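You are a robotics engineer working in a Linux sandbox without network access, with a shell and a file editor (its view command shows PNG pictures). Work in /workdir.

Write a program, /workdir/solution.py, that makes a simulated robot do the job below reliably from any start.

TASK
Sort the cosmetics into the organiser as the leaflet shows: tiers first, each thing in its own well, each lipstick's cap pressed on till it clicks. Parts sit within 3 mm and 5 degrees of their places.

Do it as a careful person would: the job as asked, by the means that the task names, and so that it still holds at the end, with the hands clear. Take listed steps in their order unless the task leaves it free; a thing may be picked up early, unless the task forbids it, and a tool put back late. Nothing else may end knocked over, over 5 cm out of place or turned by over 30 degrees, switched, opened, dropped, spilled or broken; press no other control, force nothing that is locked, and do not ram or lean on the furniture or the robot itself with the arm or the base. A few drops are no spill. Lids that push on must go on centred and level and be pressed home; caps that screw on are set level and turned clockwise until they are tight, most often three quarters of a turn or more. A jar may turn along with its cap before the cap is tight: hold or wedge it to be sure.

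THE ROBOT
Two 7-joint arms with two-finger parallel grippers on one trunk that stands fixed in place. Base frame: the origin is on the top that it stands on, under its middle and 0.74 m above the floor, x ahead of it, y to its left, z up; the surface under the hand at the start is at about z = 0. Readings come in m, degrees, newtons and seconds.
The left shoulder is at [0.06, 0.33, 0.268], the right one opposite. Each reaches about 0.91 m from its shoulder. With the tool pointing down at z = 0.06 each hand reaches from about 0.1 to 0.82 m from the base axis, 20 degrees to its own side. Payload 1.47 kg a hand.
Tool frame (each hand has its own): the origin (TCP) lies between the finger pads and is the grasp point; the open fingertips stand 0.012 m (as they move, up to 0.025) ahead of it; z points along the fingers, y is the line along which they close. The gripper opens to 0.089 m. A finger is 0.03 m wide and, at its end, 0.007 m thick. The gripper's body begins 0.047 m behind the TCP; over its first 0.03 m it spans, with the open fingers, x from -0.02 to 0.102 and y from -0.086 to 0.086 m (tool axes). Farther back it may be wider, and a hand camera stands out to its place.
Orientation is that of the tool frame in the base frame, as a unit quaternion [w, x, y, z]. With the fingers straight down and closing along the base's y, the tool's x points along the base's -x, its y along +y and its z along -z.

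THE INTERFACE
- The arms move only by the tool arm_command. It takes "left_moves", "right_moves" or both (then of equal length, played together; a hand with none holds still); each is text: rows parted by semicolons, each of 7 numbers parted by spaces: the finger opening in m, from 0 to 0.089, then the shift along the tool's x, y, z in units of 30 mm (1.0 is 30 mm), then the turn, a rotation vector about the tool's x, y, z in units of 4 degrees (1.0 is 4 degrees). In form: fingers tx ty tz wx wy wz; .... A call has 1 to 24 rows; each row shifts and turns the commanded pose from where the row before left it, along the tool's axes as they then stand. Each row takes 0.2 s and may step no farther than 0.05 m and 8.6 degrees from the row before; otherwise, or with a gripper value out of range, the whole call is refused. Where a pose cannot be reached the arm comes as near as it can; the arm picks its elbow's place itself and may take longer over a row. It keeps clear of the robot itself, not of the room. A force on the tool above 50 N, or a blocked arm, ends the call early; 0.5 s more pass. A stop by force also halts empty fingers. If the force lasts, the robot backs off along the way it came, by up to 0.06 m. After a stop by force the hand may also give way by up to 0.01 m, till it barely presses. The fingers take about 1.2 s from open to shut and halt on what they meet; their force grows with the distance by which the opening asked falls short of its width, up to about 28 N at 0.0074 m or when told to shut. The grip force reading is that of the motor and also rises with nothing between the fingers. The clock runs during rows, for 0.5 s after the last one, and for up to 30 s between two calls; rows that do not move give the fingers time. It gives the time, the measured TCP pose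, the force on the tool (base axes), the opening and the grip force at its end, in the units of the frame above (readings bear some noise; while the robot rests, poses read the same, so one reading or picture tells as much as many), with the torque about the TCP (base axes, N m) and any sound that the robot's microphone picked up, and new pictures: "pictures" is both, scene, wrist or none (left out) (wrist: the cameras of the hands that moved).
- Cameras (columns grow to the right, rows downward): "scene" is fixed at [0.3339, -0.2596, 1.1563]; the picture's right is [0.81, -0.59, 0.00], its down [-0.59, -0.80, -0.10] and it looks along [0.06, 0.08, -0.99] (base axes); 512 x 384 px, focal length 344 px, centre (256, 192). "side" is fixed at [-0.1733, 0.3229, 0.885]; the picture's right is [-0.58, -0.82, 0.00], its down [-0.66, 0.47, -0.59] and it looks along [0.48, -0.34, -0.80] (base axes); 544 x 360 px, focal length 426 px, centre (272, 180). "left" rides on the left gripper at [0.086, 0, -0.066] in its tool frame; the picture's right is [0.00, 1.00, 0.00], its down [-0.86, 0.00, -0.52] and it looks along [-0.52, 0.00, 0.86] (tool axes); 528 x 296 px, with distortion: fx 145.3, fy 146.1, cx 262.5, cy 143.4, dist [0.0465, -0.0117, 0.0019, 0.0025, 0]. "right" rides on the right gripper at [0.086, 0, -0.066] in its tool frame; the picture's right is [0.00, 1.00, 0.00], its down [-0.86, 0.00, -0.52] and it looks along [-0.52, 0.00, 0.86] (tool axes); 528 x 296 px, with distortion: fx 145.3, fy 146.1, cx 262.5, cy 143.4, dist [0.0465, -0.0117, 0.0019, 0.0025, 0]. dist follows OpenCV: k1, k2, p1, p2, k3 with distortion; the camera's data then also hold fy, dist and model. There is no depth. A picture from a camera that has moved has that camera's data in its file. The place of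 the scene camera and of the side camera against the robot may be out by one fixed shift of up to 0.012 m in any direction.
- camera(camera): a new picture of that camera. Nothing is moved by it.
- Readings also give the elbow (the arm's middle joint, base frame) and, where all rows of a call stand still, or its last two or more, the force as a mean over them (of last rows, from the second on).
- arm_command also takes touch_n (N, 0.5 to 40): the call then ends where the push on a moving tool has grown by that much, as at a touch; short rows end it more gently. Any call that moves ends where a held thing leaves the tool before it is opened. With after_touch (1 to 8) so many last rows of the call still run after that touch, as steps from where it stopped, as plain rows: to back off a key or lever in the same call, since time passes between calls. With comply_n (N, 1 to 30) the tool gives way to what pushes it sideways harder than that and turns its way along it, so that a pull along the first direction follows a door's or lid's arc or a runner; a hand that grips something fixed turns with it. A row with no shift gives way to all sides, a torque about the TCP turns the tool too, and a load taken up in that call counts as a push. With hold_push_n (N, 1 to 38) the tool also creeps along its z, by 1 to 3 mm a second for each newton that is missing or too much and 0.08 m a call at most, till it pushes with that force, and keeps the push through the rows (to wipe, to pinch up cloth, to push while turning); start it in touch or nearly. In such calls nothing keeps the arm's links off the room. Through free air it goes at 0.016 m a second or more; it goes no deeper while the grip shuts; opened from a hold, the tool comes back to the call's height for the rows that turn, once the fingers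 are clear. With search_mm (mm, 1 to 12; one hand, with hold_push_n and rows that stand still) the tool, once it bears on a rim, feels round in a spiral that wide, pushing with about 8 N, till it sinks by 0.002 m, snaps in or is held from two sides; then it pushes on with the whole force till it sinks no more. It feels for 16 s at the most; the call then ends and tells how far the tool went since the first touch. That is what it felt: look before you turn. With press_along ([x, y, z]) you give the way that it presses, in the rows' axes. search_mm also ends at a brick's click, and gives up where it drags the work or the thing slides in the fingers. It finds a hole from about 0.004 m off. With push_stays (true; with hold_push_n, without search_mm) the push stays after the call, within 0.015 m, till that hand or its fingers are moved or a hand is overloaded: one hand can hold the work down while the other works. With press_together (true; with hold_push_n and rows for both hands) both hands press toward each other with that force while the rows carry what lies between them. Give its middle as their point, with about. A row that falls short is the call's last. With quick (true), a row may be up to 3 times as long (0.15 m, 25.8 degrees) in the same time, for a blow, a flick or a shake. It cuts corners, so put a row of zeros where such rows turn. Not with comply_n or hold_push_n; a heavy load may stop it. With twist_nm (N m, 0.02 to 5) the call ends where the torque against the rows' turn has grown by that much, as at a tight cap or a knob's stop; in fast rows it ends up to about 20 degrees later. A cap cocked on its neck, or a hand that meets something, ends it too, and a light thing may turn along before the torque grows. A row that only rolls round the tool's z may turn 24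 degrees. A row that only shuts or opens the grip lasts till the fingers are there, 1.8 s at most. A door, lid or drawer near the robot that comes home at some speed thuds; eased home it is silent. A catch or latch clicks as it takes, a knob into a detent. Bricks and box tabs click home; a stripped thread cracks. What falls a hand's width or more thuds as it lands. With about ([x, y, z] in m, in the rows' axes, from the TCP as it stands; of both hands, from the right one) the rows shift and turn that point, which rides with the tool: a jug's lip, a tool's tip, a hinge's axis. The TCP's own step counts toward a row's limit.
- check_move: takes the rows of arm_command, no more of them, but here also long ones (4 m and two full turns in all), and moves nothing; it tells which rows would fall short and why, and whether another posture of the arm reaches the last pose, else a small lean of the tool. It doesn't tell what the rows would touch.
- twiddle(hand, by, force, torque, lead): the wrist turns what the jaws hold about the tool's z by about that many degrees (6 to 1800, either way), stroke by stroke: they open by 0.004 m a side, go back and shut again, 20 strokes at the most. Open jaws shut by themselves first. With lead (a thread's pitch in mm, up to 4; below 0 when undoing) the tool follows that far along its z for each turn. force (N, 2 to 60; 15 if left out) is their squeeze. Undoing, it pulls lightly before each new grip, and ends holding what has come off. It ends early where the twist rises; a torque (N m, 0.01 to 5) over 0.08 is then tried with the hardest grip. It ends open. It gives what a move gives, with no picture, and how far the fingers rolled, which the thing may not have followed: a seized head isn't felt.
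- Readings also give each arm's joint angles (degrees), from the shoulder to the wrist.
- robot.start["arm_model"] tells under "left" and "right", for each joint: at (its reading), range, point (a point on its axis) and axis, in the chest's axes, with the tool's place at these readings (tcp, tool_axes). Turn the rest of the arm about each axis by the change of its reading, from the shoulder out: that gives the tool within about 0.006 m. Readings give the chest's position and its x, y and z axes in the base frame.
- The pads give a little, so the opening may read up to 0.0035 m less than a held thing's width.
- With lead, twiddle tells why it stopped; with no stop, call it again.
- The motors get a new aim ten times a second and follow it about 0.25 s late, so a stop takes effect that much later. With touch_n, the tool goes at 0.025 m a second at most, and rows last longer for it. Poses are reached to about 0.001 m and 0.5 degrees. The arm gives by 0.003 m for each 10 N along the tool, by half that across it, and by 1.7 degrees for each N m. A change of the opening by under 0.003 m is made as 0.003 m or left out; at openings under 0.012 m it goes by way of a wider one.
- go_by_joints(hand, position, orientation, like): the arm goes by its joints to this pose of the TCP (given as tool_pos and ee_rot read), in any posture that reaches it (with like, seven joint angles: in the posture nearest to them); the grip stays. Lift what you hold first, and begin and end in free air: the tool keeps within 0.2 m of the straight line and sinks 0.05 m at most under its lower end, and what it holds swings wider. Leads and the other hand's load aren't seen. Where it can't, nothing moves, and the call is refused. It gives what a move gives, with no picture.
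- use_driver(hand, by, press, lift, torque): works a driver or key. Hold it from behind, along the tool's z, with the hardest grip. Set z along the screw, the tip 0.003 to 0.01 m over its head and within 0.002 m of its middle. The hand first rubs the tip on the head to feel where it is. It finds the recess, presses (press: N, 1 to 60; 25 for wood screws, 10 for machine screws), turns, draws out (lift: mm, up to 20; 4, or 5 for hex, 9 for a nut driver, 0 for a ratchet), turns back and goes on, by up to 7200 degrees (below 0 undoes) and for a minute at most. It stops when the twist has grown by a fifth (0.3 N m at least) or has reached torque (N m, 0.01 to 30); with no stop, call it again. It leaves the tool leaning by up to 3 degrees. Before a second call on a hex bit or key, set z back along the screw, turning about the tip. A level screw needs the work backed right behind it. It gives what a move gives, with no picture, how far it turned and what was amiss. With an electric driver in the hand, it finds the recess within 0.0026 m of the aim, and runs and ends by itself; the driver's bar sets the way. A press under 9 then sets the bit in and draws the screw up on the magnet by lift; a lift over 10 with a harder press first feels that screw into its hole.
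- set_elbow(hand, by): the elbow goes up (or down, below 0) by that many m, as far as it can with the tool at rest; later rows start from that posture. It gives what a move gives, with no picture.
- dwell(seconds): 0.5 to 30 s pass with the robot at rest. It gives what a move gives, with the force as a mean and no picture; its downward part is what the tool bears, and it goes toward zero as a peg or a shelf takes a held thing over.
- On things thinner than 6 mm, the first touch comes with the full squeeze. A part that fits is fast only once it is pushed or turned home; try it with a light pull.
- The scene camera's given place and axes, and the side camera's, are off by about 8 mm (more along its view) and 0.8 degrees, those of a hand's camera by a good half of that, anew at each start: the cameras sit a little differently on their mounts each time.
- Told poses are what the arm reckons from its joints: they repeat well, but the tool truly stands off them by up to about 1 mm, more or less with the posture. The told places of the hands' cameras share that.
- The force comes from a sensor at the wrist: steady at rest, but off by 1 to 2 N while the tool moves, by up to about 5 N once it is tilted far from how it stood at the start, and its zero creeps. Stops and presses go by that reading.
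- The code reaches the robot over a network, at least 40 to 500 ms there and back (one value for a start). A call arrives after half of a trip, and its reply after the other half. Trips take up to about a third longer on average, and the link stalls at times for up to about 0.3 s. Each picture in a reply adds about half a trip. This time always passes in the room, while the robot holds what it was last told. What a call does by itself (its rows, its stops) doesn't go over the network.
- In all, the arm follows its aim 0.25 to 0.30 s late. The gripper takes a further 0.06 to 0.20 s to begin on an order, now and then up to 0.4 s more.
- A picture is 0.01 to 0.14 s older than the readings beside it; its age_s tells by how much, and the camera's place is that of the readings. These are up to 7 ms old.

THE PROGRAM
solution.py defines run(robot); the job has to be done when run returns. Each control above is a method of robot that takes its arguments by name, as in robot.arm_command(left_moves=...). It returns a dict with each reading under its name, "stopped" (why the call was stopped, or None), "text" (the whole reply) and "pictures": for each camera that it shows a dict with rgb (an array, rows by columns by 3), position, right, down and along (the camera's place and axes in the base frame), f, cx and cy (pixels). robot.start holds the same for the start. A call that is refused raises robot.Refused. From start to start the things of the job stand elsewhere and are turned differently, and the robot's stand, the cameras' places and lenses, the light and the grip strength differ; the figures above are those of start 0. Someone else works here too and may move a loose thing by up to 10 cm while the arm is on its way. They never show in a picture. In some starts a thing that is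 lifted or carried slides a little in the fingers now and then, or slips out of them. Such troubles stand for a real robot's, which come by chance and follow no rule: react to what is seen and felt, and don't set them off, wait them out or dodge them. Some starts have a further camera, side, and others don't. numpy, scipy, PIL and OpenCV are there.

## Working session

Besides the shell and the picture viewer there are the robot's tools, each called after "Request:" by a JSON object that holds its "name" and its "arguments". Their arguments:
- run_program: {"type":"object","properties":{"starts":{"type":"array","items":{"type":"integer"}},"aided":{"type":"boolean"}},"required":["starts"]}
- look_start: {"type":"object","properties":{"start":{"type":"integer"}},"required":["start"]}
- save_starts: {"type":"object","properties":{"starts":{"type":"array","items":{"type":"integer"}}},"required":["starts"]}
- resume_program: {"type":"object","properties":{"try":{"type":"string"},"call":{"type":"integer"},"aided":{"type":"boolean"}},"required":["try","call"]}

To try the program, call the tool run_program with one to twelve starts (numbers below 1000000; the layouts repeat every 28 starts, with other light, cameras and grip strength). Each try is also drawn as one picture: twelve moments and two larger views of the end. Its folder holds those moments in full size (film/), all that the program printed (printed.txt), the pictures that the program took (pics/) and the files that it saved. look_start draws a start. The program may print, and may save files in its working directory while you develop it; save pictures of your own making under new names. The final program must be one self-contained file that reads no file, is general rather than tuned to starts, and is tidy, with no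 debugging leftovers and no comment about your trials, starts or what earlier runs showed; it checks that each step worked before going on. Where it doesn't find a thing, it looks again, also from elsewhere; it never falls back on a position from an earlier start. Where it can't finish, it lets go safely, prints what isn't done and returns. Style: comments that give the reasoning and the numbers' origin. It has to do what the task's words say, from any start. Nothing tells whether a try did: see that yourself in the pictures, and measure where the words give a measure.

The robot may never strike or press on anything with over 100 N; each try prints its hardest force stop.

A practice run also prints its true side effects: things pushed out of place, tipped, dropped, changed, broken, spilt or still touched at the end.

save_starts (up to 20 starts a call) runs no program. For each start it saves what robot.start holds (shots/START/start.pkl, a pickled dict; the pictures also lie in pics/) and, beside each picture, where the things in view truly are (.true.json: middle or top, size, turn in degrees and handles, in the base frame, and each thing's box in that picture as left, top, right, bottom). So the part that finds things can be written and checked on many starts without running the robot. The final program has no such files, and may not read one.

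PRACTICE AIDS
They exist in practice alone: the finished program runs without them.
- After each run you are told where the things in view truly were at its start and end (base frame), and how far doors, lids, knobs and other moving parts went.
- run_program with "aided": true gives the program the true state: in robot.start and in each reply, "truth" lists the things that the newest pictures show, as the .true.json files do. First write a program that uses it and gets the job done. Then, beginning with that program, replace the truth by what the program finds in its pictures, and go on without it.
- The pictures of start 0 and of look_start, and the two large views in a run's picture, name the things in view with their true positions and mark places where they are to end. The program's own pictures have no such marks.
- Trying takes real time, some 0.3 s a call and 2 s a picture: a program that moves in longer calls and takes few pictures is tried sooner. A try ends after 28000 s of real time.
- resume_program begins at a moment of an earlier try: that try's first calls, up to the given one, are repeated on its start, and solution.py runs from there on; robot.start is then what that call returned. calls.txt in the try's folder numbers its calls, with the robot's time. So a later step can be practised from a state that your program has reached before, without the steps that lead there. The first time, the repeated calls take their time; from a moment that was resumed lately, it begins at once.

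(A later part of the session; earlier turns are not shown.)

```bash
cd /workdir; cat src/g_job.py
```

```text
# ---------------------------------------------------------------------------------------------
# The job
# ---------------------------------------------------------------------------------------------

MOST_STEPS, MOST_TROUBLES = 20, 5      # with any one body


class Job:

    def __init__(self, robot):
        self.arms = [Arm(robot, side) for side in ("right", "left")]
        self.scene = Scene([arm.shoulder for arm in self.arms])
        self.planner = Planner(self.scene, self.arms)
        self.ends_known, self.clicked = set(), set()     # caps: which end is open; pressed home

    # Getting about

    def balls(self, arm):
        if arm.held:
            return loaded_balls(arm.held, arm.grip, arm.width())
        return hand_balls(arm.opening)

    def rise(self, arm):
        if not arm.held and gap(arm.pose(), backed_off(arm.pose()))[0] > 1:
            arm.move(backed_off(arm.pose()), FEEL)
        arm.move(self.planner.raised(arm.pose(), self.balls(arm), arm.held), EASY)

    def travel(self, arm, goal):
        """Up and across to where the hand is high over the goal; the other arm makes way first."""
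        planner, balls = self.planner, self.balls(arm)
        if arm is not planner.working:
            self.park(planner.working)
            planner.working = arm
        planner.tried += [(arm, goal)] * 3       # this stays on the list if the arm doesn't get there
        start, *path = planner.route(arm, goal, balls)
        if gap(arm.pose(), start)[0] > 2:
            arm.move(start, EASY)
        arm.mend_posture(25)
        stopped = arm.swing(path)
        if np.greater(gap(arm.pose(), path[-1]), (10, 5)).any():
            note('SHORT', gap(arm.pose(), path[-1]), arm.joints(), stopped or '')  # DEV
            raise Trouble("the %s arm didn't get there: %s" % (arm.side, stopped))
        if not arm.reaches(goal):
            arm.mend_posture(0)
            if not arm.reaches(goal):
                raise Trouble("the %s arm can't come down there" % arm.side)
        del planner.tried[-3:]
        above = planner.raised(goal, balls, arm.held)
        if gap(arm.pose(), above)[0] > 3:
            arm.move(above, EASY)

    def come_down(self, arm, tool):
        """From over the pose to it, gently. Tells whether the way was free."""
        arm.move(self.planner.raised(tool, self.balls(arm), arm.held), EASY)
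        return not arm.feel(tool) or gap(arm.pose(), tool)[0] < 4.5

    def park(self, arm):
        """Out to the side, and with the elbow too away from the other arm's work."""
        self.travel(arm, tool_pose((200, 780 * arm.outward, 350), -100 * arm.outward))
        arm.change_posture(PARKED)

    # Looking

    def look_from(self, arm, tool):
        arm.fingers(WIDEST)
        self.travel(arm, tool)
        if gap(arm.pose(), tool)[0] > 5:
            arm.feel(tool)
        return arm.look()

    def tour(self, stops):
        """Pictures from these arms and tool poses, as far as they can be had."""
        views = []
        for stop in stops:
            try:
                views.append(self.look_from(*stop))
            except Trouble as trouble:
                print("one view is left out:", trouble)
        return views

    def look_round(self, point, bearings):
        vantages = (self.planner.vantage(point, bearing, 58, (290, 350)) for bearing in bearings)
        return self.tour(filter(None, vantages))

    def sweep(self):
        """Pictures of the whole table, in two rows, and closer ones of its middle."""
        stops = []
        for arm in sorted(self.arms, key=lambda arm: arm is not self.planner.working):
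            out = arm.outward
            ys = (450, 250, 50) if out > 0 else (-650, -450, -250, -50)
            places = ([(440, y, 230, -90 * out) for y in ys] + [(260, y, 230, 90 * out) for y in ys[::-1]]
                      + [(300, 100 * out, 160, -120 * out), (330, 150 * out, 160, -30 * out),
                         (400, 120 * out, 160, 60 * out)])
            stops += [(arm, tool_pose(position, yaw)) for *position, yaw in places]
        return self.tour(stop for stop in stops if not self.planner.failures(*stop))

    def calibrate(self, views, bodies):
        for _ in range(2):
            self.scene.refine(views, bodies, calibrate=True)
            for view in views:
                view.refresh()
        [note('mount', arm.side, (inverse(CAMERA) @ arm.mount)[:3, 3], rotation_vector(inverse(CAMERA) @ arm.mount)) for arm in self.arms]  # DEV

    def survey(self):
        """Calibrates both cameras and finds everything, the big things first."""
        scene = self.scene
        self.park(self.arms[0])
        self.planner.working = self.arms[1]
        views = self.sweep()
        for arm in self.arms:
            own = [view for view in views if view.arm is arm]
            arm.mount, arm.doubt = rough_mount(own), 3
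            for view in own:
                view.refresh()
            arm.tint = white_balance(own)
            for view in own:
                view.refresh()
        scene.find_fixed(views)
        if scene.base.pose is None or scene.leaflet.pose is None:
            views += self.sweep()
            scene.find_fixed(views)
        if scene.base.pose is None:
            raise Trouble("the organiser's base isn't to be seen")
        self.calibrate(views, [scene.base] + scene.trays)
        cells = grid_points(*scene.REACHED, 5.0)
        for least in (0.7, 0.6):
            for count, sure in ((4, 1.3), (10, 1.0), (10, 1.0)):
                scene.share_out(scene.standing_tiers(views, grid_points(*scene.REACHED, 14.0), count), sure)
            scene.find_round(views, scene.cosmetics, cells[scene.floor(cells, scene.trays) > 0],
                             least, standing)
            self.calibrate(views, [scene.base] + scene.trays + scene.parts)
        scene.note_clutter(views)
        scene.find_round(views, scene.caps, cells, 0.9, lying)
        scene.refine(views, scene.caps)
        scene.face_labels()
        scene.note_clutter(views)
        scene.first_views = views

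    def take_stock(self, views, middle, radius):
        """Checks the loose things within a circle, and seeks there for those that are missing."""
        scene = self.scene
        if not views:
            return

        def near(points):
            return np.linalg.norm((points - middle)[..., :2], axis=-1) < radius

        for body in [scene.base] * (not scene.loaded(scene.base)) + scene.trays:
            if body.pose is not None and near(body.centre()) and not scene.recheck(views, body):
                place, body.pose = body.pose, None
                scene.find_fixed(views)
                note('FIXED MOVED', body.name, place[:3, 3], body.pose is not None and body.pose[:3, 3])  # DEV
                if body.pose is None:
                    body.pose = place
        for body in scene.parts:
            if body.pose is not None and not body.done and near(body.centre()):
                if not scene.recheck(views, body):
                    self.forget(body)
        missing = [body for body in scene.parts if body.pose is None]
        for body in missing:
            if body.shape.round and body.holder.done or scene.loaded(body):
                pose = scene.judge(views, body, body.home(), 2)[1]
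                note('at home?', body.name, scene.presence(views, body, pose), gap(pose, body.home())[0])  # DEV
                if scene.presence(views, body, pose) > 0.52 and gap(pose, body.home())[0] < 3:
                    body.pose, body.done = pose, True
        coarse, fine = (cells[near(cells)]
                        for cells in (grid_points(*scene.REACHED, step) for step in (14.0, 5.0)))
        scene.find_moved_tiers(views, coarse)
        scene.find_round(views, scene.cosmetics + scene.caps, fine, 0.85)
        found = [body for body in missing if body.pose is not None]
        if found:
            scene.refine(views, found)

    def search(self, body):
        """Looks from all sides at where the body was, and if that fails at the whole table."""
        middle, body.last_place = body.last_place, None
        if middle is not None:
            middle = middle * [1, 1, 0]
            self.take_stock(self.look_round(middle, range(0, 360, 72)), middle, 180)
        if body.pose is None:
            self.take_stock(self.sweep(), np.zeros(3), np.inf)
        if body.pose is None:
            print("the %s isn't to be seen" % body.name)

    def confirm(self, view, body, span, held=None):
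        """Corrects the pose of a body at rest from a new picture, if that shows enough of it.

        What the hand holds is fitted along with it, so that the camera's own error drops out.
        """
        scene = self.scene
        seen, freedoms = sightings([view], body, body.pose, scene.known()), {}
        before = body.pose  # DEV
        merit = stayed = there = 0  # DEV
        if seen and len(seen[0].points) >= (15 if body.shape.round else 70):
            stayed = likeness(seen, body.pose[None]).sum()
            merit, pose = scene.judge([view], body, body.pose, span)
            there = scene.presence([view], body, pose)  # DEV
            if not scene.stands([view], body, pose):
                note('confirm', body.name, stayed, merit, there)  # DEV
                raise Lost("the %s isn't where it was" % body.name, body)
            if body.doubt > 1.5 or merit > stayed + 0.3:
                body.pose, body.doubt = pose, 3.0
                seen = sightings([view], body, body.pose, scene.known())
            freedoms[body] = on_table(body, body.pose, body.doubt)
            body.doubt = min(body.doubt, 1.0)
        if held:
            slack = 0.4 if held.shape.round else 2.0       # a tier's weight works on the pads
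            freedoms[held] = self.pads(view.arm), np.array([0.7, 0.1, slack, 0.1, slack, 0.1])
            grip = view.arm.grip  # DEV
        seen = [seen for body in freedoms for seen in sightings([view], body, body.pose, scene.known())]
        if seen:
            adjust(seen, freedoms)
        if held:
            view.arm.grip = inverse(view.arm.pose()) @ held.pose
            note(' held', held.name, likeness([s for s in seen if s.body is held], held.pose[None]).sum(), (view.arm.grip - grip)[:3, 3], gap(grip, view.arm.grip)[1])  # DEV
        note('confirm', body.name, stayed, merit, there, (body.pose - before)[:2, 3], gap(before, body.pose)[1])  # DEV

    @staticmethod
    def pads(arm):
        return arm.pose() @ shift(z=fingertip(arm.width()) - 10)

    def check_neighbours(self, view, point, ignored):
        """Whatever has been moved near here may be in the hand's way now."""
        scene = self.scene
        for body in scene.parts:
            if (body.pose is not None and not body.done and body is not ignored
                    and np.linalg.norm((body.centre() - point)[:2]) < 130 + body.shape.half[0]):
                seen = sightings([view], body, body.pose, scene.known())
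                if seen and seen[0].pixel_counts.sum() > 120:
                    merit = scene.judge([view], body, body.pose, 3)[0]
                    note(' nb', body.name, merit, seen[0].pixel_counts.sum())  # DEV
                    if merit < 0.15:
                        raise Lost("the %s isn't where it was" % body.name, body)

    def find_mouth(self, body):
        """Looks low at both ends of a lying cap; the open one is mostly the darker."""
        shades = []
        for z, outward in ((0, -1), (body.shape.height, 1)):
            vantage = self.planner.vantage(transform(body.pose, np.array([0, 0, z])), heading(
                outward * body.pose[:3, 2]), 38, (150, 190, 240, 300), body)
            if vantage is None:
                shades.append(-0.9)      # halfway between an open and a closed end
                continue
            view = self.look_from(*vantage)
            self.confirm(view, body, 5)
            up = body.pose[2, :3]
            end = body.shape.ring(2.5, z, 12)[0] + 2.5 * up
            side = 10.5 * up + np.outer(np.linspace(8, 34, 12), [0, 0, 1])
            shades.append(view.light(transform(body.pose, end)) - view.light(transform(body.pose, side)))
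        note('MOUTH', body.name, *shades)  # DEV
        if shades[0] > shades[1]:
            body.pose = body.pose @ upside_down(body.shape)

    def check_way_up(self, view, body):
        """Settles which end of a standing cap is up: its top is lit as the table is, its bore not."""
        foot = shift(*body.centre()[:2], body.centre()[2] - body.shape.height / 2)
        top, table = (view.light(transform(foot, body.shape.ring(radius, z, 24)[0]))
                      for radius, z in ((3, body.shape.height), (34, 0)))
        paint, wood = (np.log(np.add(PAINTS[name][:3], BLACK_LEVEL)).mean()
                       for name in (body.shape.paints[-1], "wood"))
        note('WAY UP', body.name, top - table - paint + wood)  # DEV
        body.pose = foot @ (upside_down if top - table < paint - wood - 0.6 else standing)(body.shape)

    # Handling

    def pick(self, arm, body, hold):
        planned, planner = body.pose, self.planner
        planner.tried.append((arm, planned @ hold.tool))
        arm.fingers(planner.opening(planned @ hold.tool, body, hold))
        self.travel(arm, planned @ hold.tool)
        view = arm.look()
        self.confirm(view, body, 7)
        self.check_neighbours(view, body.centre(), body)
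        if np.linalg.norm(body.centre() - body.centre(planned)) > 5:
            raise Trouble("the %s has shifted" % body.name)
        if not self.come_down(arm, backed_off(body.pose @ hold.tool)):
            raise Lost("the hand met something over the %s" % body.name, body)
        self.confirm(arm.look(), body, 3)
        arm.align(body.pose @ hold.tool)
        opening = arm.opening
        arm.fingers(0)
        note('width', body.name, arm.width(), hold.width, opening)  # DEV
        if not -7 < arm.width() - hold.width < 2.5:
            arm.fingers(opening)
            raise Lost("the fingers didn't close on the %s" % body.name, body)
        # The pads have centred and squared it; what it is out by along them stays.
        off = inverse(arm.pose()) @ body.pose @ hold.tool
        arm.grip = shift(off[0, 3], 0, off[2, 3]) @ turn(y=rotation_vector(off)[1]) @ inverse(hold.tool)
        arm.held, arm.held_width, arm.taken_from = body, arm.width(), body.pose
        planner.tried.pop()
        self.check_grip(arm, arm.look())

    def check_grip(self, arm, view):
        """A thing may slide along the pads or swing between them; the picture tells how far."""
        body, pads = arm.held, self.pads(arm)
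        before = body.pose  # DEV
        seen = sightings([view], body, body.pose, self.scene.known())
        # Little shows of a round thing between the fingers: too little to tell a swing from a slide.
        spans, margin = ([0, 0, 4, 0, 0, 0], 0.2) if body.shape.round else ([0, 0, 12, 0, 12, 0], 0.04)
        slid = settle(seen, body.pose, (pads, np.array(spans)))
        merits = likeness(seen, np.array([body.pose, slid])).sum(0)
        note('inhand', merits, *[np.r_[(d := inverse(pads) @ p @ inverse(before) @ pads)[:3, 3], rotation_vector(d)][[2, 4]] for p in (slid,)])  # DEV
        if merits[1] > merits[0] + margin:
            body.pose = slid
            arm.grip = inverse(arm.pose()) @ body.pose

    def release(self, arm, hold, under=None):
        body, arm.held = arm.held, None
        arm.fingers(self.planner.opening(arm.pose(), body, hold, under))
        self.rise(arm)

    def set_down(self, arm, hold, goal):
        """Onto the table, by touch."""
        body = arm.held
        self.travel(arm, goal @ inverse(arm.grip))
        self.check_grip(arm, arm.look())
        tool = goal @ inverse(arm.grip)
        if not self.come_down(arm, shift(z=8) @ tool) and (body.pose - goal)[2, 3] > 15:
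            self.scene.clutter = np.r_[self.scene.clutter, [goal[:3, 3]]]
            raise Trouble("something is in the way of the %s" % body.name)
        arm.feel(shift(z=-8) @ tool, CREEP)
        note('down', body.name, (body.pose - goal)[:3, 3])  # DEV
        body.pose, body.doubt = goal, 3.0
        self.release(arm, hold)

    def insert(self, arm, hold, goal):
        """Into its holder: lined up by sight just over the rim, then lowered by touch."""
        body, holder = arm.held, arm.held.holder
        seat = inverse(holder.pose) @ goal
        depth = holder.shape.height - seat[2, 3]
        rim = SLEEVE_TOP - CAP_SEAT if body in self.scene.caps else depth

        def tool(height):
            return shift(z=height) @ holder.pose @ seat @ inverse(arm.grip)

        def left_to_go():
            foot = body.shape.ring(body.shape.rows[1, 0], 0, 12)[0]
            return transform(inverse(holder.pose @ seat) @ body.pose, foot)[:, 2].max()

        def look(span):
            view = arm.look()
            self.check_grip(arm, view)
            self.confirm(view, holder, span, body)

        def stuck():
            """Whether it is short of its seat, and hasn't just slid down in the fingers."""
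            if left_to_go() > depth / 3 and not body.shape.round:
                look(2)
            return left_to_go() > depth / 3

        self.planner.tried.append((arm, tool(0)))
        self.travel(arm, tool(0))
        look(4)
        if not self.come_down(arm, tool(depth + 8)):
            look(2)
            if left_to_go() > depth + 16:
                raise Trouble("something is in the way of the %s" % body.name)
            arm.lift(8)
        for _ in range(3):
            look(2)
            arm.align(tool(depth + 4))
            arm.feel(tool(-5), CREEP)
            note('insert', body.name, (body.pose - holder.pose @ seat)[:3, 3], left_to_go())  # DEV
            if stuck():                       # it may only have grazed the rim
                arm.push_down(8, 8)
                note('PUSH', (body.pose - holder.pose @ seat)[:3, 3], left_to_go())  # DEV
                if left_to_go() > rim - 4:
                    arm.push_down(6, 8, search_mm=5)
                elif stuck():
                    arm.push_down(20, 8)
                note('SEARCH', (body.pose - holder.pose @ seat)[:3, 3], left_to_go(), str(arm.reply['stopped'])[30:60])  # DEV
            # What is 6 deep in a well finds the rest of the way by itself.
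            if holder in self.scene.tiers and left_to_go() < depth - 6 or not stuck():
                body.pose, body.doubt = holder.pose @ seat, 0.7
                self.release(arm, hold, holder)
                self.planner.tried.pop()
                return
            arm.lift(depth + 12 - left_to_go())
        raise Trouble("the %s doesn't go into its place" % body.name)

    def press_home(self, body):
        """The shut fingertips press on the cap's top, harder each time, till it clicks."""
        top = body.shape.height
        holds = [Hold(body, tool_pose((0, 0, top), yaw, lean), abs(lean) / 3)
                 for lean in (0, -10, 10) for yaw in range(0, 360, 15)]
        plan = self.planner.choose(body, holds, [(body.pose, 0)], under=body.holder, in_hand=True)[0]
        if plan is None:
            raise Blocked("the fingers can't get at the %s" % body.name)
        arm, hold, _ = plan
        arm.fingers(30)
        self.travel(arm, body.pose @ hold.tool)
        self.confirm(arm.look(), body, 3)
        tool = body.pose @ hold.tool @ shift(z=fingertip(hold.width) - fingertip(0))
        arm.fingers(0)
        arm.clicks = 0
        self.come_down(arm, shift(z=10) @ tool)
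        arm.feel(shift(z=-4) @ tool, CREEP)
        for force in (14, 22, 30, 37):
            if not arm.clicks:
                arm.push_down(6, force)
                note('press', force, (arm.pose() - tool)[:3, 3])  # DEV
        self.rise(arm)
        if not arm.clicks:
            raise Trouble("the %s hasn't clicked" % body.name)
        self.clicked.add(body)

    def clear_hand(self):
        """After any trouble: the hand comes up, and what it holds goes back, or to a free spot."""
        arm = self.planner.working
        self.rise(arm)
        if arm.held:
            body = arm.held
            hold = Hold(body, inverse(arm.grip) @ shift(z=fingertip(arm.width())))
            goals = [(arm.taken_from, 0)] + self.planner.resting_poses(body, grounded(body.shape, arm.taken_from))
            plan = self.planner.choose(body, [hold], goals, [arm], in_hand=True)[0]
            if plan:
                self.set_down(arm, hold, plan[2])
            else:
                arm.feel(shift(z=-200) @ arm.pose())
                self.release(arm, hold)
                raise Lost("the %s was put down where it was" % body.name, body)

    def draw_clear(self, body):
        plan = self.planner.drawing(body)
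        if plan is None:
            raise Blocked("the fingers can't get at the %s" % body.name)
        arm, tool, stroke, move = plan
        note('PLAN draw', body.name, arm.side, tool[:3, 3], stroke[:3, 3])  # DEV
        grip = inverse(body.pose) @ tool
        arm.fingers(30)
        self.travel(arm, tool)
        self.confirm(arm.look(), body, 7)
        arm.fingers(0)
        if not self.come_down(arm, shift(z=8) @ body.pose @ grip):
            raise Lost("the hand met something over the %s" % body.name, body)
        if arm.feel(shift(z=-8) @ body.pose @ grip, CREEP):
            note('touch', (arm.pose() - body.pose @ grip)[:3, 3])  # DEV
            arm.move(stroke @ arm.pose(), CREEP, hold_push_n=7)
        self.rise(arm)
        arm.fingers(WIDEST)
        body.pose, body.doubt = move @ body.pose, 4.0
        self.confirm(arm.look(), body, np.linalg.norm(move[:3, 3]) + 2)

    def shift_over(self, body, plan):
        if plan is None:
            self.draw_clear(body)
            return
        arm, hold, goal = plan
        note('PLAN over', body.name, arm.side, goal[:3, 3], goal[2, 2])  # DEV
        self.pick(arm, body, hold)
        topples = not body.shape.round and not body.upright()
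        self.set_down(arm, hold, goal)
        if topples:
            self.forget(body)
        elif body in self.scene.caps and body.upright():
            self.look_at_top(body)
        else:
            self.confirm(arm.look(), body, 5)

    def look_at_top(self, body):
        vantage = self.planner.vantage(body.centre(), self.planner.camera_bearing(), 66, (220, 280), body)
        if vantage is None:
            raise Trouble("the top of the %s can't be seen" % body.name)
        view = self.look_from(*vantage)
        ways = [body.pose, body.pose @ upside_down(body.shape)]
        body.pose = max((self.scene.judge([view], body, pose, 5) for pose in ways), key=lambda way: way[0])[1]
        self.confirm(view, body, 2)
        self.check_way_up(view, body)
        self.ends_known.add(body)

    def put_home(self, body):
        plan, cost = self.planner.homeward(body)
        if plan is None:        # no one arm and hold suit both places, so it goes by way of a third
            self.shift_over(body, self.planner.relay(body))
            return
        arm, hold, goal = plan
        note('PLAN home', body.name, arm.side, cost, hold.tool[:3, 3], hold.tool[2, 2], tool_yaw(inverse(body.home()) @ goal @ hold.tool), heading((inverse(body.home()) @ goal)[:3, 0]))  # DEV
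        self.pick(arm, body, hold)
        self.insert(arm, hold, goal)
        view = arm.look()
        if body not in self.scene.caps:        # a cap hides its lipstick
            self.confirm(view, body.holder, 2)
        self.confirm(view, body, 6)
        note('HOME', body.name, (body.pose - body.home())[:3, 3])  # DEV
        if np.linalg.norm((body.pose - body.home())[:3, 3]) > 3:
            raise Lost("the %s doesn't sit in its place" % body.name, body)
        body.done = True

    def next_step(self, body):
        if body.done:
            self.press_home(body)
        elif body in self.scene.caps and body not in self.ends_known:
            if abs(body.pose[2, 2]) > 0.9:
                self.look_at_top(body)
            else:
                self.find_mouth(body)
                self.ends_known.add(body)
        elif body.upright():
            self.put_home(body)
        else:
            plan = self.planner.righting if body.shape.round else self.planner.rolling
            self.shift_over(body, plan(body))

    def ready(self, body):
        return body.upright() and (body.done or body in self.ends_known)

    def finished(self, body):
        return body.done and (body in self.clicked or body not in self.scene.caps)

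    def work_on(self, body, enough):
        """Takes one step after another with the body, whichever its state calls for."""
        troubles = 0
        for number in range(MOST_STEPS):
            try:
                self.clear_hand()
                if number == 0 and body.pose is None:
                    self.search(body)
                self.seek_lost()
                placeless = enough == self.finished and not (
                    body.holder is self.scene.base or body.holder.done)
                if body.pose is None or placeless or enough(body) or troubles > MOST_TROUBLES:
                    return
                self.next_step(body)
            except Trouble as trouble:
                print(trouble)
                note('TROUBLE', trouble)  # DEV
                troubles += 1
                if isinstance(trouble, Blocked):
                    return
                if isinstance(trouble, Lost):
                    self.forget(trouble.body)

    def forget(self, body):
        """The base keeps its pose till it is found anew, since all goals hang on it."""
        body.last_place, body.moved = body.centre(), True
        if body is not self.scene.base:
            body.pose, body.done = None, False
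        self.ends_known.discard(body)

    def seek_lost(self):
        for body in [self.scene.base] + self.scene.parts:
            if body.last_place is not None and (body.pose is None or body is self.scene.base):
                self.search(body)

    def work_through(self, bodies, enough):
        """What hasn't worked gets a second turn before the next stage begins."""
        for body in 2 * bodies:
            if body.pose is None or not enough(body):
                self.work_on(body, enough)

    def review(self):
        """A last look at the whole organiser. Tells whether all that was put in is still there.

        An empty well rates up to 0.42 as its thing, a full one 0.55 or more.
        """
        scene = self.scene
        views = self.look_round(scene.base.centre(), (120, 180, 240))
        hidden = [cap.holder for cap in scene.caps if cap.done]
        gone = [body for body in scene.parts if body.done and views and body not in hidden
                and scene.presence(views, body, scene.judge(views, body, body.pose, 2)[1]) < 0.48]
        note('REVIEW', len(views), [scene.presence(views, body, scene.judge(views, body, body.pose, 2)[1]) for body in scene.parts if body.done])  # DEV
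        for body in gone:
            self.forget(body)
        return not gone

    def sort(self):
        scene = self.scene
        self.survey()
        for _ in range(2):
            self.work_through(scene.tiers, self.finished)
            # The caps lie behind the organiser, where its tall back row would be in the way.
            self.work_through(scene.caps, self.ready)
            for tier in reversed(scene.tiers):
                self.work_through([body for body in scene.cosmetics if body.holder is tier], self.finished)
            self.work_through(scene.caps, self.finished)
            if self.review():
                break

    def finish(self):
        for step in (self.clear_hand, lambda: self.park(self.planner.working)):
            try:
                step()
            except Trouble as trouble:
                print(trouble)


def run(robot):
    job = Job(robot)
    try:
        job.sort()
    except Trouble as trouble:
        print(trouble)
    job.finish()
    undone = [body.name for body in job.scene.parts if not job.finished(body)]
    print("not done: " + ", ".join(undone) if undone else "all is in its place")
```

```bash
cd /workdir; cat src/e_scene.py src/b3_things.py
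```

```text
# ---------------------------------------------------------------------------------------------
# Finding things
# ---------------------------------------------------------------------------------------------

def grid_points(xs, ys, step):
    return np.stack(np.meshgrid(np.arange(*xs, step), np.arange(*ys, step), [0.0]), -1).reshape(-1, 3)


MAP_CELL = 12.0
MAP = grid_points((0, 960), (-1080, 1080), MAP_CELL).reshape(180, 80, 3)


def room_map(covered):
    """For each cell, how far it is to a covered patch of 60 by 60 or more."""
    patches = cv2.morphologyEx(covered.astype(np.uint8), cv2.MORPH_OPEN, np.ones((5, 5)))
    return MAP_CELL * np.minimum(cv2.distanceTransform(1 - patches, cv2.DIST_L2, 5), 99)


def on_map(values, points):
    column, row = np.round((points - MAP[0, 0])[:, :2] / MAP_CELL).astype(int).T
    return values[np.clip(row, 0, len(MAP) - 1), np.clip(column, 0, MAP.shape[1] - 1)]


def nearest(points, others):
    """How far it is across the table from each point to the nearest of the others."""
    return KDTree(others[:, :2]).query(points[..., :2])[0]


def standing(shape):
    return np.eye(4)


def upside_down(shape):
    return shift(z=shape.height) @ turn(x=180)


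def lying(shape):
    """The pose of a round thing on its side, with its middle over the origin."""
    foot = shape.rows[shape.rows[:, 1] < 1, 0].max()
    tilt = np.degrees(np.arctan(((shape.rows[:, 0] - foot) / np.maximum(shape.rows[:, 1], 1)).max()))
    if shape.crimp:       # a tube tips toward its thin end
        foot, tilt = foot + 1.5, -4
    return shift(-shape.height / 2, 0, foot) @ turn(y=90 - tilt) @ turn(z=90 * (shape.crimp > 0))


def grounded(shape, pose):
    """Turned as in this pose, but over the origin and with its lowest point on the floor."""
    points = transform(pose, shape.hull)
    return shift(*-points.mean(0)[:2], -points[:, 2].min()) @ pose


def rolled(body, pose, angle):
    """The same place, turned about the body's own x through its middle."""
    middle = shift(z=body.shape.height / 2)
    return pose @ middle @ turn(x=angle) @ inverse(middle)


class Scene:
    """Where all things are, as far as the pictures have shown."""

    REACHED = (50, 740), (-870, 680)     # the part of the table that a hand can get to

    def __init__(self, shoulders):
        self.leaflet, self.base = Body("leaflet", LEAFLET), Body("base", BASE)
        self.trays = [Body("blue tray", BLUE_TRAY), Body("dark tray", DARK_TRAY)]
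        self.robot = [Body("robot", shape) for shape in (MAST, ARM_FOOT, ARM_FOOT)]
        for body, place in zip(self.robot, [(0, 0)] + shoulders):
            body.pose = shift(*place[:2])
        self.tiers, self.cosmetics, self.caps = [], [], []
        for name, (height, depth, y, names) in TIERS.items():
            self.tiers.append(Body(name, tier(height, names), self.base, shift(0, y, BASE_FLOOR)))
            row = [Body(name, COSMETICS[name], self.tiers[-1], shift(x, 0, height - depth))
                   for x, name in wells(names)]
            # Short things go first, since the hand has to come lowest for them.
            self.cosmetics = sorted(row, key=lambda body: body.shape.height) + self.cosmetics
        for body in self.cosmetics:
            if body.name.endswith("lipstick"):
                paint = body.name.split()[0]
                self.caps.append(Body(paint + " cap", cap(paint), body, shift(z=CAP_SEAT)))
        self.parts = self.tiers + self.cosmetics + self.caps
        self.clutter = np.zeros((0, 3))      # points on the table where something else may stand
        # Maps of how far it is to where that covers a wide patch, and to where it may be tall.
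        self.patch_room = self.tall_room = np.full(MAP.shape[:2], 999.0)
        self.wall = np.inf                   # the x at which the table ends
        self.first_views = []

    def known(self):
        return [body for body in [self.leaflet, self.base] + self.robot + self.trays + self.parts
                if body.pose is not None]

    def floor(self, points, supports=None):
        """The height of what a loose thing would rest on at these points."""
        heights = np.zeros(len(points))
        for body in supports or self.trays + self.tiers:
            if body.pose is not None:
                inside = body.shape.offset(transform(inverse(body.pose), points)) < 0
                heights[inside] = body.pose[2, 3] + body.shape.rows[-1, 1]
        return heights

    def merit(self, views, body, pose):
        return likeness(sightings(views, body, pose, self.known()), pose[None]).sum()

    def judge(self, views, body, pose, span):
        """Settles a guess on its level. Gives its merit and its pose."""
        for span in (span, 3):
            pose = settle(sightings(views, body, pose, self.known(), 5), pose, on_table(body, pose, span))
        return self.merit(views, body, pose), pose

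    def judge_fallen(self, views, body, pose, spans):
        """The same for a body that may lie anyhow: it is settled across, then along its length."""
        for span in spans:
            seen = sightings(views, body, pose, self.known(), 5)
            for axes in ([0, 1, 1, 1, 0, 0], [1, 0, 0, 0, 1, 1]):
                frame, freedom = anyhow(body, pose, span)
                pose = settle(seen, pose, (frame, freedom * axes))
        return self.merit(views, body, pose), pose

    def fit_fallen(self, views, body, pose):
        """The pose that the fine fit of its edges then gives."""
        body.pose = pose
        for _ in range(2):
            adjust(sightings(views, body, body.pose, self.known()), {body: anyhow(body, body.pose, 3)})
        pose, body.pose = body.pose, None
        return pose

    def presence(self, views, body, pose):
        """Whether a known thing is there. Its edges tell more than its colours, which shade alters."""
        return likeness(sightings(views, body, pose, self.known()), pose[None])[:, 0] @ [0.4, 1]

    def loaded(self, body):
        return any(part.done and part.holder is body for part in self.parts)

    def stands(self, views, body, pose):
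        """Bare ground rates up to 0.2 as a round thing and up to 0.4 as a big one, while a thing in
        the hand's shade may rate as low as 0.35. A tier that was moved along its length may rate
        0.7, but then it rates higher still further along."""
        there = self.presence(views, body, pose)
        if body in self.tiers and not body.done and 0.44 < there < 0.8:
            along = (self.judge(views, body, pose @ shift(x=x), 14)[1] for x in (-84, -56, -28, 28, 56, 84))
            return all(self.presence(views, body, other) < there + 0.05 for other in along)
        lenient = len(views) == 1 and (body.shape.round or body.done or self.loaded(body))
        return there > (0.28 if lenient else 0.44)

    def recheck(self, views, body):
        """Tells whether the body is still about where it was, and if so fits it anew."""
        pose = self.judge(views, body, body.pose, 5)[1]
        note('stock', body.name, self.presence(views, body, pose))  # DEV
        if not self.stands(views, body, pose):
            return False
        body.pose = pose
        self.refine(views, [body])
        return True

    def refine(self, views, bodies, calibrate=False):
        """Fits bodies at rest to the nearest views of each camera."""
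        bodies, others = [body for body in bodies if body.pose is not None], self.known()
        cameras = [[view for view in views if view.arm.side == side] for side in ("left", "right")]
        adjust([seen for body in bodies for own in cameras
                for seen in sightings(own, body, body.pose, others)],
               {body: on_table(body, body.pose, 4) for body in bodies}, calibrate)
        for body in bodies:
            body.doubt = 0.6

    def guesses(self, views, body, rest, cells, count, step):
        """The likest places among the cells, best first, each with its merit."""
        shape = body.shape
        cells = np.c_[cells[:, :2], self.floor(cells) if shape.round else cells[:, 2]]
        for other in self.known():
            if other is not body and other not in self.trays:
                cells = cells[other.distance(cells + [0, 0, 9]) > (6 if shape.round else 15)]
        whole_turn = shape.round and abs(rest[2, 2]) < 0.9
        yaws = np.arange(0, 360 if whole_turn else 180, 15) if spins(body, rest) else [0]
        found = [self.judge(views, body, pose, step)
                 for pose in (candidates(views, body, rest, cells, yaws, count) if len(cells) else [])]
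        return sorted(found, key=lambda guess: -guess[0])

    def find_leaflet(self, views):
        """Its footprint has bare wood before it and on both sides. It faces the robot."""
        line = np.linspace(0, 1, 12)[:, None]
        sides = [((-200, -75, 0) + line * (400, 0, 0), np.array([0, -9, 0]))] + [
            ((210 * way, -65, 0) + line * (0, 120, 0), np.array([9 * way, 0, 0])) for way in (-1, 1)]
        probes = np.vstack([points + way * out for way in (1, -1) for points, out in sides])
        bare = bare_table(views, grid_points((0, 1100), (-1100, 1100), 4.0)).reshape(550, 275)
        poses = spread_out(grid_points((450, 800), (-700, 500), 8.0), np.arange(-106, -73, 2))
        x, y, _ = np.round(transform_all(poses, probes) / 4).astype(int).T
        outside, inside = bare[y + 275, x].reshape(2, -1, len(poses)).mean(1)
        if (outside - inside).max() > 0.8:
            self.leaflet.pose = poses[(outside - inside).argmax()] @ LEAFLET_REST

    def find_fixed(self, views):
        if self.leaflet.pose is None:
            self.find_leaflet(views)
        for body in [self.base] + self.trays:
            if body.pose is None:
                cells = grid_points(*self.REACHED, 24.0)
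                if self.base.pose is not None:       # the trays are at hand, unlike other work
                    cells = cells[np.linalg.norm(cells - self.base.centre(), axis=1) < 620]
                found = self.guesses(views, body, np.eye(4), cells, 5, 24)
                if found and found[0][0] > 1.0:
                    pose = found[0][1]       # its front, -y, is toward the robot
                    body.pose = pose if pose[0, 1] > 0 else pose @ turn(z=180)

    def vacant(self, body, pose):
        """Whether the place is free of other parts. A round thing may reach down into a well."""
        core = transform(pose, body.shape.skin * [0.6, 0.6, 1])
        return all(other.distance(body.centre(pose)) > -3 if body.shape.round and other in self.tiers
                   else other.distance(core).min() > -1 for other in self.parts if other.pose is not None)

    def share_out(self, offers, least):
        """Gives each body the best place offered to it, surest first, and no place to two."""
        for merit, body, pose in sorted(offers, key=lambda offer: -offer[0]):
            if body.pose is None and merit > least and self.vacant(body, pose):
                body.pose = pose
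                note('found', body.name, merit, body.centre(), pose[:3, 2], heading(pose[:3, 0]))  # DEV

    def ways(self, views, body, pose):
        """A tier looks much the same turned round, or a well further along."""
        found = [self.judge(views, body, way, 6) for way in (pose, pose @ turn(z=180))]
        pitch = np.diff([x for x, _ in wells(TIERS[body.name][3])])[0]
        return found + [self.judge(views, body, way @ shift(x=x), 6) for merit, way in found
                        for x in (-pitch, pitch) if merit > 0.8]

    def standing_tiers(self, views, cells, count):
        """Offers for the missing tiers. Their heights and their wells' sizes tell which is which."""
        return [(merit, body, way) for body in self.tiers if body.pose is None
                for first, pose in self.guesses(views, body, np.eye(4), cells, count, 14)[:4]
                if first > 0.5 for merit, way in self.ways(views, body, pose)]

    def fallen_poses(self, views, body, cells):
        """Poses for a tier that may lie on any face, on top of other things, and aslant.

        First the line along which it lies is found, then how it is rolled about that.
        """
        masked = [view.without([tier for tier in self.tiers if tier.pose is not None]) for view in views]
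        starts = [pose for roll in (0, 90) for z in (0, 35) for pose in candidates(
            masked, body, grounded(body.shape, turn(x=roll)), cells + [0, 0, z], np.arange(0, 180, 15), 3)]
        lines = [self.judge_fallen(views, body, pose, (18, 9)) for pose in starts + [body.home()]]
        merit, line = max(lines, key=lambda line: line[0] * self.vacant(body, line[1]))
        if merit < 0.4:
            return []
        ways = [self.judge_fallen(views, body, rolled(body, line @ turn(z=yaw), roll), (10,))
                for yaw in (0, 180) for roll in range(0, 360, 30)]
        ways.sort(key=lambda way: -way[0] - 0.07 * way[1][2, 2])
        return [self.fit_fallen(views, body, pose) for _, pose in ways[:6]]

    def find_moved_tiers(self, views, cells):
        """A pose that hides the wells has less to get wrong, and one that is fitted six ways has
        more to gain, so both are marked down. A tier that has caught on a rib of the base stands
        at least 5 high, so one within 3.5 of its place is in it."""
        missing = [body for body in self.tiers if body.pose is None]
        offers = [(self.presence(views, body, pose), body, pose)
                  for _, body, pose in self.standing_tiers(views, cells, 10)]
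        offers += [(self.presence(views, body, pose) + 0.07 * pose[2, 2] - 0.11, body, pose)
                   for body in missing for pose in self.fallen_poses(views, body, cells)]
        note('offers', sorted([offer[0] for offer in offers])[::-1][:8])  # DEV
        self.share_out(offers, 0.62)
        for body in missing:
            if body.pose is not None and np.less(gap(body.pose, body.home()), (3.5, 5)).all():
                body.pose, body.done = body.home(), True

    def fallen_guesses(self, views, body, cells, count):
        """Guesses for a round thing that may stand, lie, or lean on something. A fit with five
        freedoms has more to gain than a level one, so it is marked down."""
        def guesses(rests, count):
            return [(self.worth(views, body, pose), pose) for rest in rests
                    for _, pose in self.guesses(views, body, rest, cells, count, 5)]

        level = guesses([rest(body.shape) for rest in (standing, lying, upside_down)], count)
        # Where both ends have one colour, only the edges tell which is which.
        for merit, pose in sorted(level, key=lambda guess: -guess[0])[:2]:
            middle = shift(*body.centre(pose))
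            pose = self.judge(views, body, middle @ turn(z=180) @ inverse(middle) @ pose, 14)[1]
            level.append((self.worth(views, body, pose), pose))
        slanted = guesses([grounded(body.shape, turn(y=90 - slope) @ turn(z=90))
                           for slope in (-55, -28, 28, 55)], 3)
        starts = sorted(level + slanted, key=lambda guess: -guess[0])[:6]
        fits = [self.fit_fallen(views, body, self.judge_fallen(views, body, pose, (12, 5))[1])
                for merit, pose in starts if merit > 0.3]
        return level + [(self.worth(views, body, pose) - 0.12, pose) for pose in fits]

    def worth(self, views, body, pose):
        """The merit of a find. A label may spoil its colours, but a sharp outline all round isn't
        met by chance. Someone else's thing may look like it, but then it did from the first."""
        colour, edge = likeness(sightings(views, body, pose, self.known()), pose[None])[:, 0]
        merit = colour + edge + 0.3 * (colour > -0.2 and edge > 0.6)
        if body.moved and nearest(body.centre(pose), self.clutter) < 20:
            screens = [self.leaflet] * (self.leaflet.pose is not None)
            then = likeness(sightings(self.first_views, body, pose, screens), pose[None]).sum()
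            return merit - 1.3 * max(then - 0.3, 0)
        return merit

    def newly_covered(self, views, cells):
        """The cells near where something unknown has come to hide the wood."""
        points = cells[bare_table(views, cells + [0, 0, 12]) < -0.3] + [0, 0, 12]
        for body in self.known():
            points = points[body.distance(points) > 10]
        return cells[nearest(cells, points[nearest(points, self.clutter) > 20]) < 35]

    def find_round(self, views, bodies, cells, least, rest=None):
        """A doubtful find is taken only after a wider search, with the sure ones out of the way.

        That search skips other people's sheets, where a like colour would draw all the guesses.
        """
        searches = [(cells, 4, 0.25), (cells[on_map(self.patch_room, cells) > MAP_CELL], 14, 0)]
        if not rest:
            searches.insert(1, (self.newly_covered(views, cells), 8, 0.1))
        for places, count, margin in searches:
            offers = []
            for body in bodies:
                if body.pose is None:
                    found = (self.guesses(views, body, rest(body.shape), places, count, 5) if rest
                             else self.fallen_guesses(views, body, places, count))
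                    offers += [(merit, body, pose) for merit, pose in found]
            self.share_out(offers, least + margin)

    def face_labels(self):
        """In the trays the labels face the tray's front. Knowing that keeps them to the front."""
        for body in self.cosmetics:
            for tray in self.trays:
                if body.pose is not None and tray.pose is not None and body.upright() and (
                        tray.shape.offset(transform(inverse(tray.pose), body.centre())) < 0):
                    yaw = heading(tray.pose[:3, 0]) - heading(body.pose[:3, 0])
                    body.pose = body.pose @ turn(z=180 * round(yaw / 180) if body.shape.crimp else yaw)

    def note_clutter(self, views):
        """Where no wood shows, something else stands. It may be tall, as a wall or a sign is, if
        that holds for a wide patch and for the air over it."""
        covered = bare_table(views, MAP) < 0
        self.wall = MAP[0, covered[abs(MAP[:, 0, 1]) < 600].mean(0) < 0.7, 0].max(initial=600)
        for body in self.known():
            covered &= body.distance(MAP) > 15
        self.clutter, self.patch_room = MAP[covered], room_map(covered)
        covered &= MAP[..., 0] > 300
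        for z in (40, 80, 120):
            covered &= bare_table(views, MAP + [0, 0, z]) < 0
        self.tall_room = room_map(covered)

    def free_spots(self, body):
        """Places on the bare table, with the room round each."""
        spots = grid_points((200, 590), (-720, 570), 30.0)
        room = np.min([other.distance(spots + [0, 0, 10]) for other in self.known() if other is not body]
                      + [nearest(spots, self.clutter)], axis=0)
        free = (room > 50) & (self.floor(spots) == 0) & (on_map(self.tall_room, spots) > 130)
        return spots[free], room[free]
# ---------------------------------------------------------------------------------------------
# The things of the job. Sizes were measured in close pictures from the hand cameras, and the
# wells' depths by touch. Which thing goes where is read off the leaflet.
# ---------------------------------------------------------------------------------------------

def bottle(*rows, crimp=0):
    """A round thing from (radius, height, colour) rows, closed at the foot and on top."""
    return Shape([(0, 0, rows[0][2]), *rows, (0, rows[-1][1])], crimp=crimp)


def lipstick(paint):
    bullet = paint + " bullet"
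    return bottle((10.5, 0, paint), (10.5, 34, paint), (7.8, 34, "any"), (7.8, 52, "any"),
                  (5.9, 52, bullet), (5.8, 62, bullet), (1.8, 70, bullet))


def cap(paint):
    """Its foot is its mouth."""
    return Shape([(0, 0, "any"), (10.5, 0, paint), (10.5, 40.5, paint), (9, 42, paint), (0, 42)])


COSMETICS = {
    "tube": bottle((13, 0, "red"), (13, 22, "yellow"), (0.8, 98, "yellow"), crimp=16),
    "aloe": bottle((17.5, 0, "aloe"), (17.5, 83, "green"), (13.5, 87, "green"), (13.5, 112, "green")),
    "mascara": bottle((9.5, 0, "navy"), (9.5, 61, "any"), (9.5, 96, "silver")),
    "blusher": bottle((11.7, 0, "rose"), (11.7, 50, "any"), (11.4, 64, "rust"), (10.2, 65, "rust"),
                      (15.6, 88.5, "rust"), (12.7, 97.3, "rust"), (7.6, 102, "rust")),
    "kabuki": bottle((15, 0, "black"), (15, 34, "any"), (15, 48, "peach"), (13.6, 48.8, "peach"),
                     (19.5, 71.5, "peach"), (15.8, 79, "peach"), (10, 83, "peach")),
    "cologne": bottle((12.5, 0, "teal"), (12.5, 45.6, "teal"), (8.7, 50.4, "any"), (8.7, 72, "silver")),
    "primer": bottle((14, 0, "orange"), (14, 56, "orange"), (10.5, 60.3, "blue"), (10.5, 84, "blue")),
    "foundation": bottle((16, 0, "beige"), (16, 52, "beige"), (11.6, 57, "black"), (11.6, 86, "black")),
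    "milk": bottle((18, 0, "white"), (18, 58.3, "white"), (13, 63.6, "white"), (13, 84, "white")),
    "red lipstick": lipstick("red"),
    "pink lipstick": lipstick("pink"),
    "purple lipstick": lipstick("purple"),
    "glitter": bottle((15.5, 0, "rose"), (15.5, 22.4, "gold"), (15.5, 37, "gold")),
    "wax": bottle((18.5, 0, "grey"), (18.5, 25.5, "black"), (18.5, 40, "black")),
}

# How far over its foot the fingertips take each thing, best first: high enough to stay out of
# the well, and where the pads meet a straight part. Brushes are taken by their handles.
TIP_HEIGHTS = {
    "tube": (50, 58), "aloe": (91, 60), "mascara": (68, 45), "blusher": (35, 60), "kabuki": (22, 50),
    "cologne": (53, 28), "primer": (63, 36), "foundation": (62, 32), "milk": (42, 66),
    "lipstick": (20,), "glitter": (20,), "wax": (22,), "cap": (20,),
}

# Each tier: its height, its wells' depth, its slot's y in the base, and its wells from left to
# right. In a tier's frame, and the base's, x runs to the right and the labels face -y.
TIERS = {
    "low tier": (25, 16, -50.6, ["red lipstick", "pink lipstick", "purple lipstick", "glitter", "wax"]),
    "middle tier": (40, 20, 0.0, ["cologne", "primer", "foundation", "milk"]),
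    "high tier": (55, 21, 50.6, ["tube", "aloe", "mascara", "blusher", "kabuki"]),
}
WELL_PLAY = 0.7        # a well's radius over that of its thing's foot
BASE_FLOOR = 10.0
CAP_SEAT = 34.0        # a cap's mouth over its lipstick's foot, once it has clicked
SLEEVE_TOP = 52.0      # where a cap that is a little out catches on its way down


def wells(names):
    return zip(np.linspace(-97.5, 97.5, len(names)), names)


def tier(height, names):
    corners = [line_mark((x, y, 0), (x, y, height), 8) for x in (-125, 125) for y in (-23, 23)]
    rims = [circle_mark(x, height, COSMETICS[name].rows[1, 0] + WELL_PLAY) for x, name in wells(names)]
    return Shape([(-23, 0, "ochre"), (0, 0, "ochre"), (0, height, "ochre"), (-23, height)],
                 half=(125, 23), marks=corners + rims)


BASE = Shape([(0, 0, "stone"), (0, 22, "stone"), (-9, 22, "stone"), (-9, BASE_FLOOR, "stone"),
              (-83.2, BASE_FLOOR)], half=(134.8, 83.2), border=30,
             marks=[line_mark((-115, y, 22), (115, y, 22), 10) for y in (-26.8, -23.8, 23.8, 26.8)])
BLUE_TRAY = Shape([(-7, 0, "sky"), (0, 26, "sky"), (-6.5, 26, "sky"), (-11, 3, "sky"), (-78.5, 3)],
                  half=(141.5, 78.5), corner=29, border=30)
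DARK_TRAY = Shape([(-3, 0, "maroon"), (0, 14, "maroon"), (-4, 14, "maroon"), (-7, 4, "maroon"), (-74, 4)],
                  half=(138.5, 74), corner=23, border=30)
# The leaflet is the face of a slab that takes in its stand. It leans back by 30.
LEAFLET = Shape([(0, 0, "any"), (0, 100, "paper"), (-150, 100)], half=(210, 150))
LEAFLET_REST = shift(z=130) @ turn(x=60) @ shift(z=-100)
# The robot's own camera mast and the feet of its arms.
MAST, ARM_FOOT = bottle((45, 0, "any"), (45, 600, "any")), bottle((65, 0, "any"), (65, 330, "any"))
```

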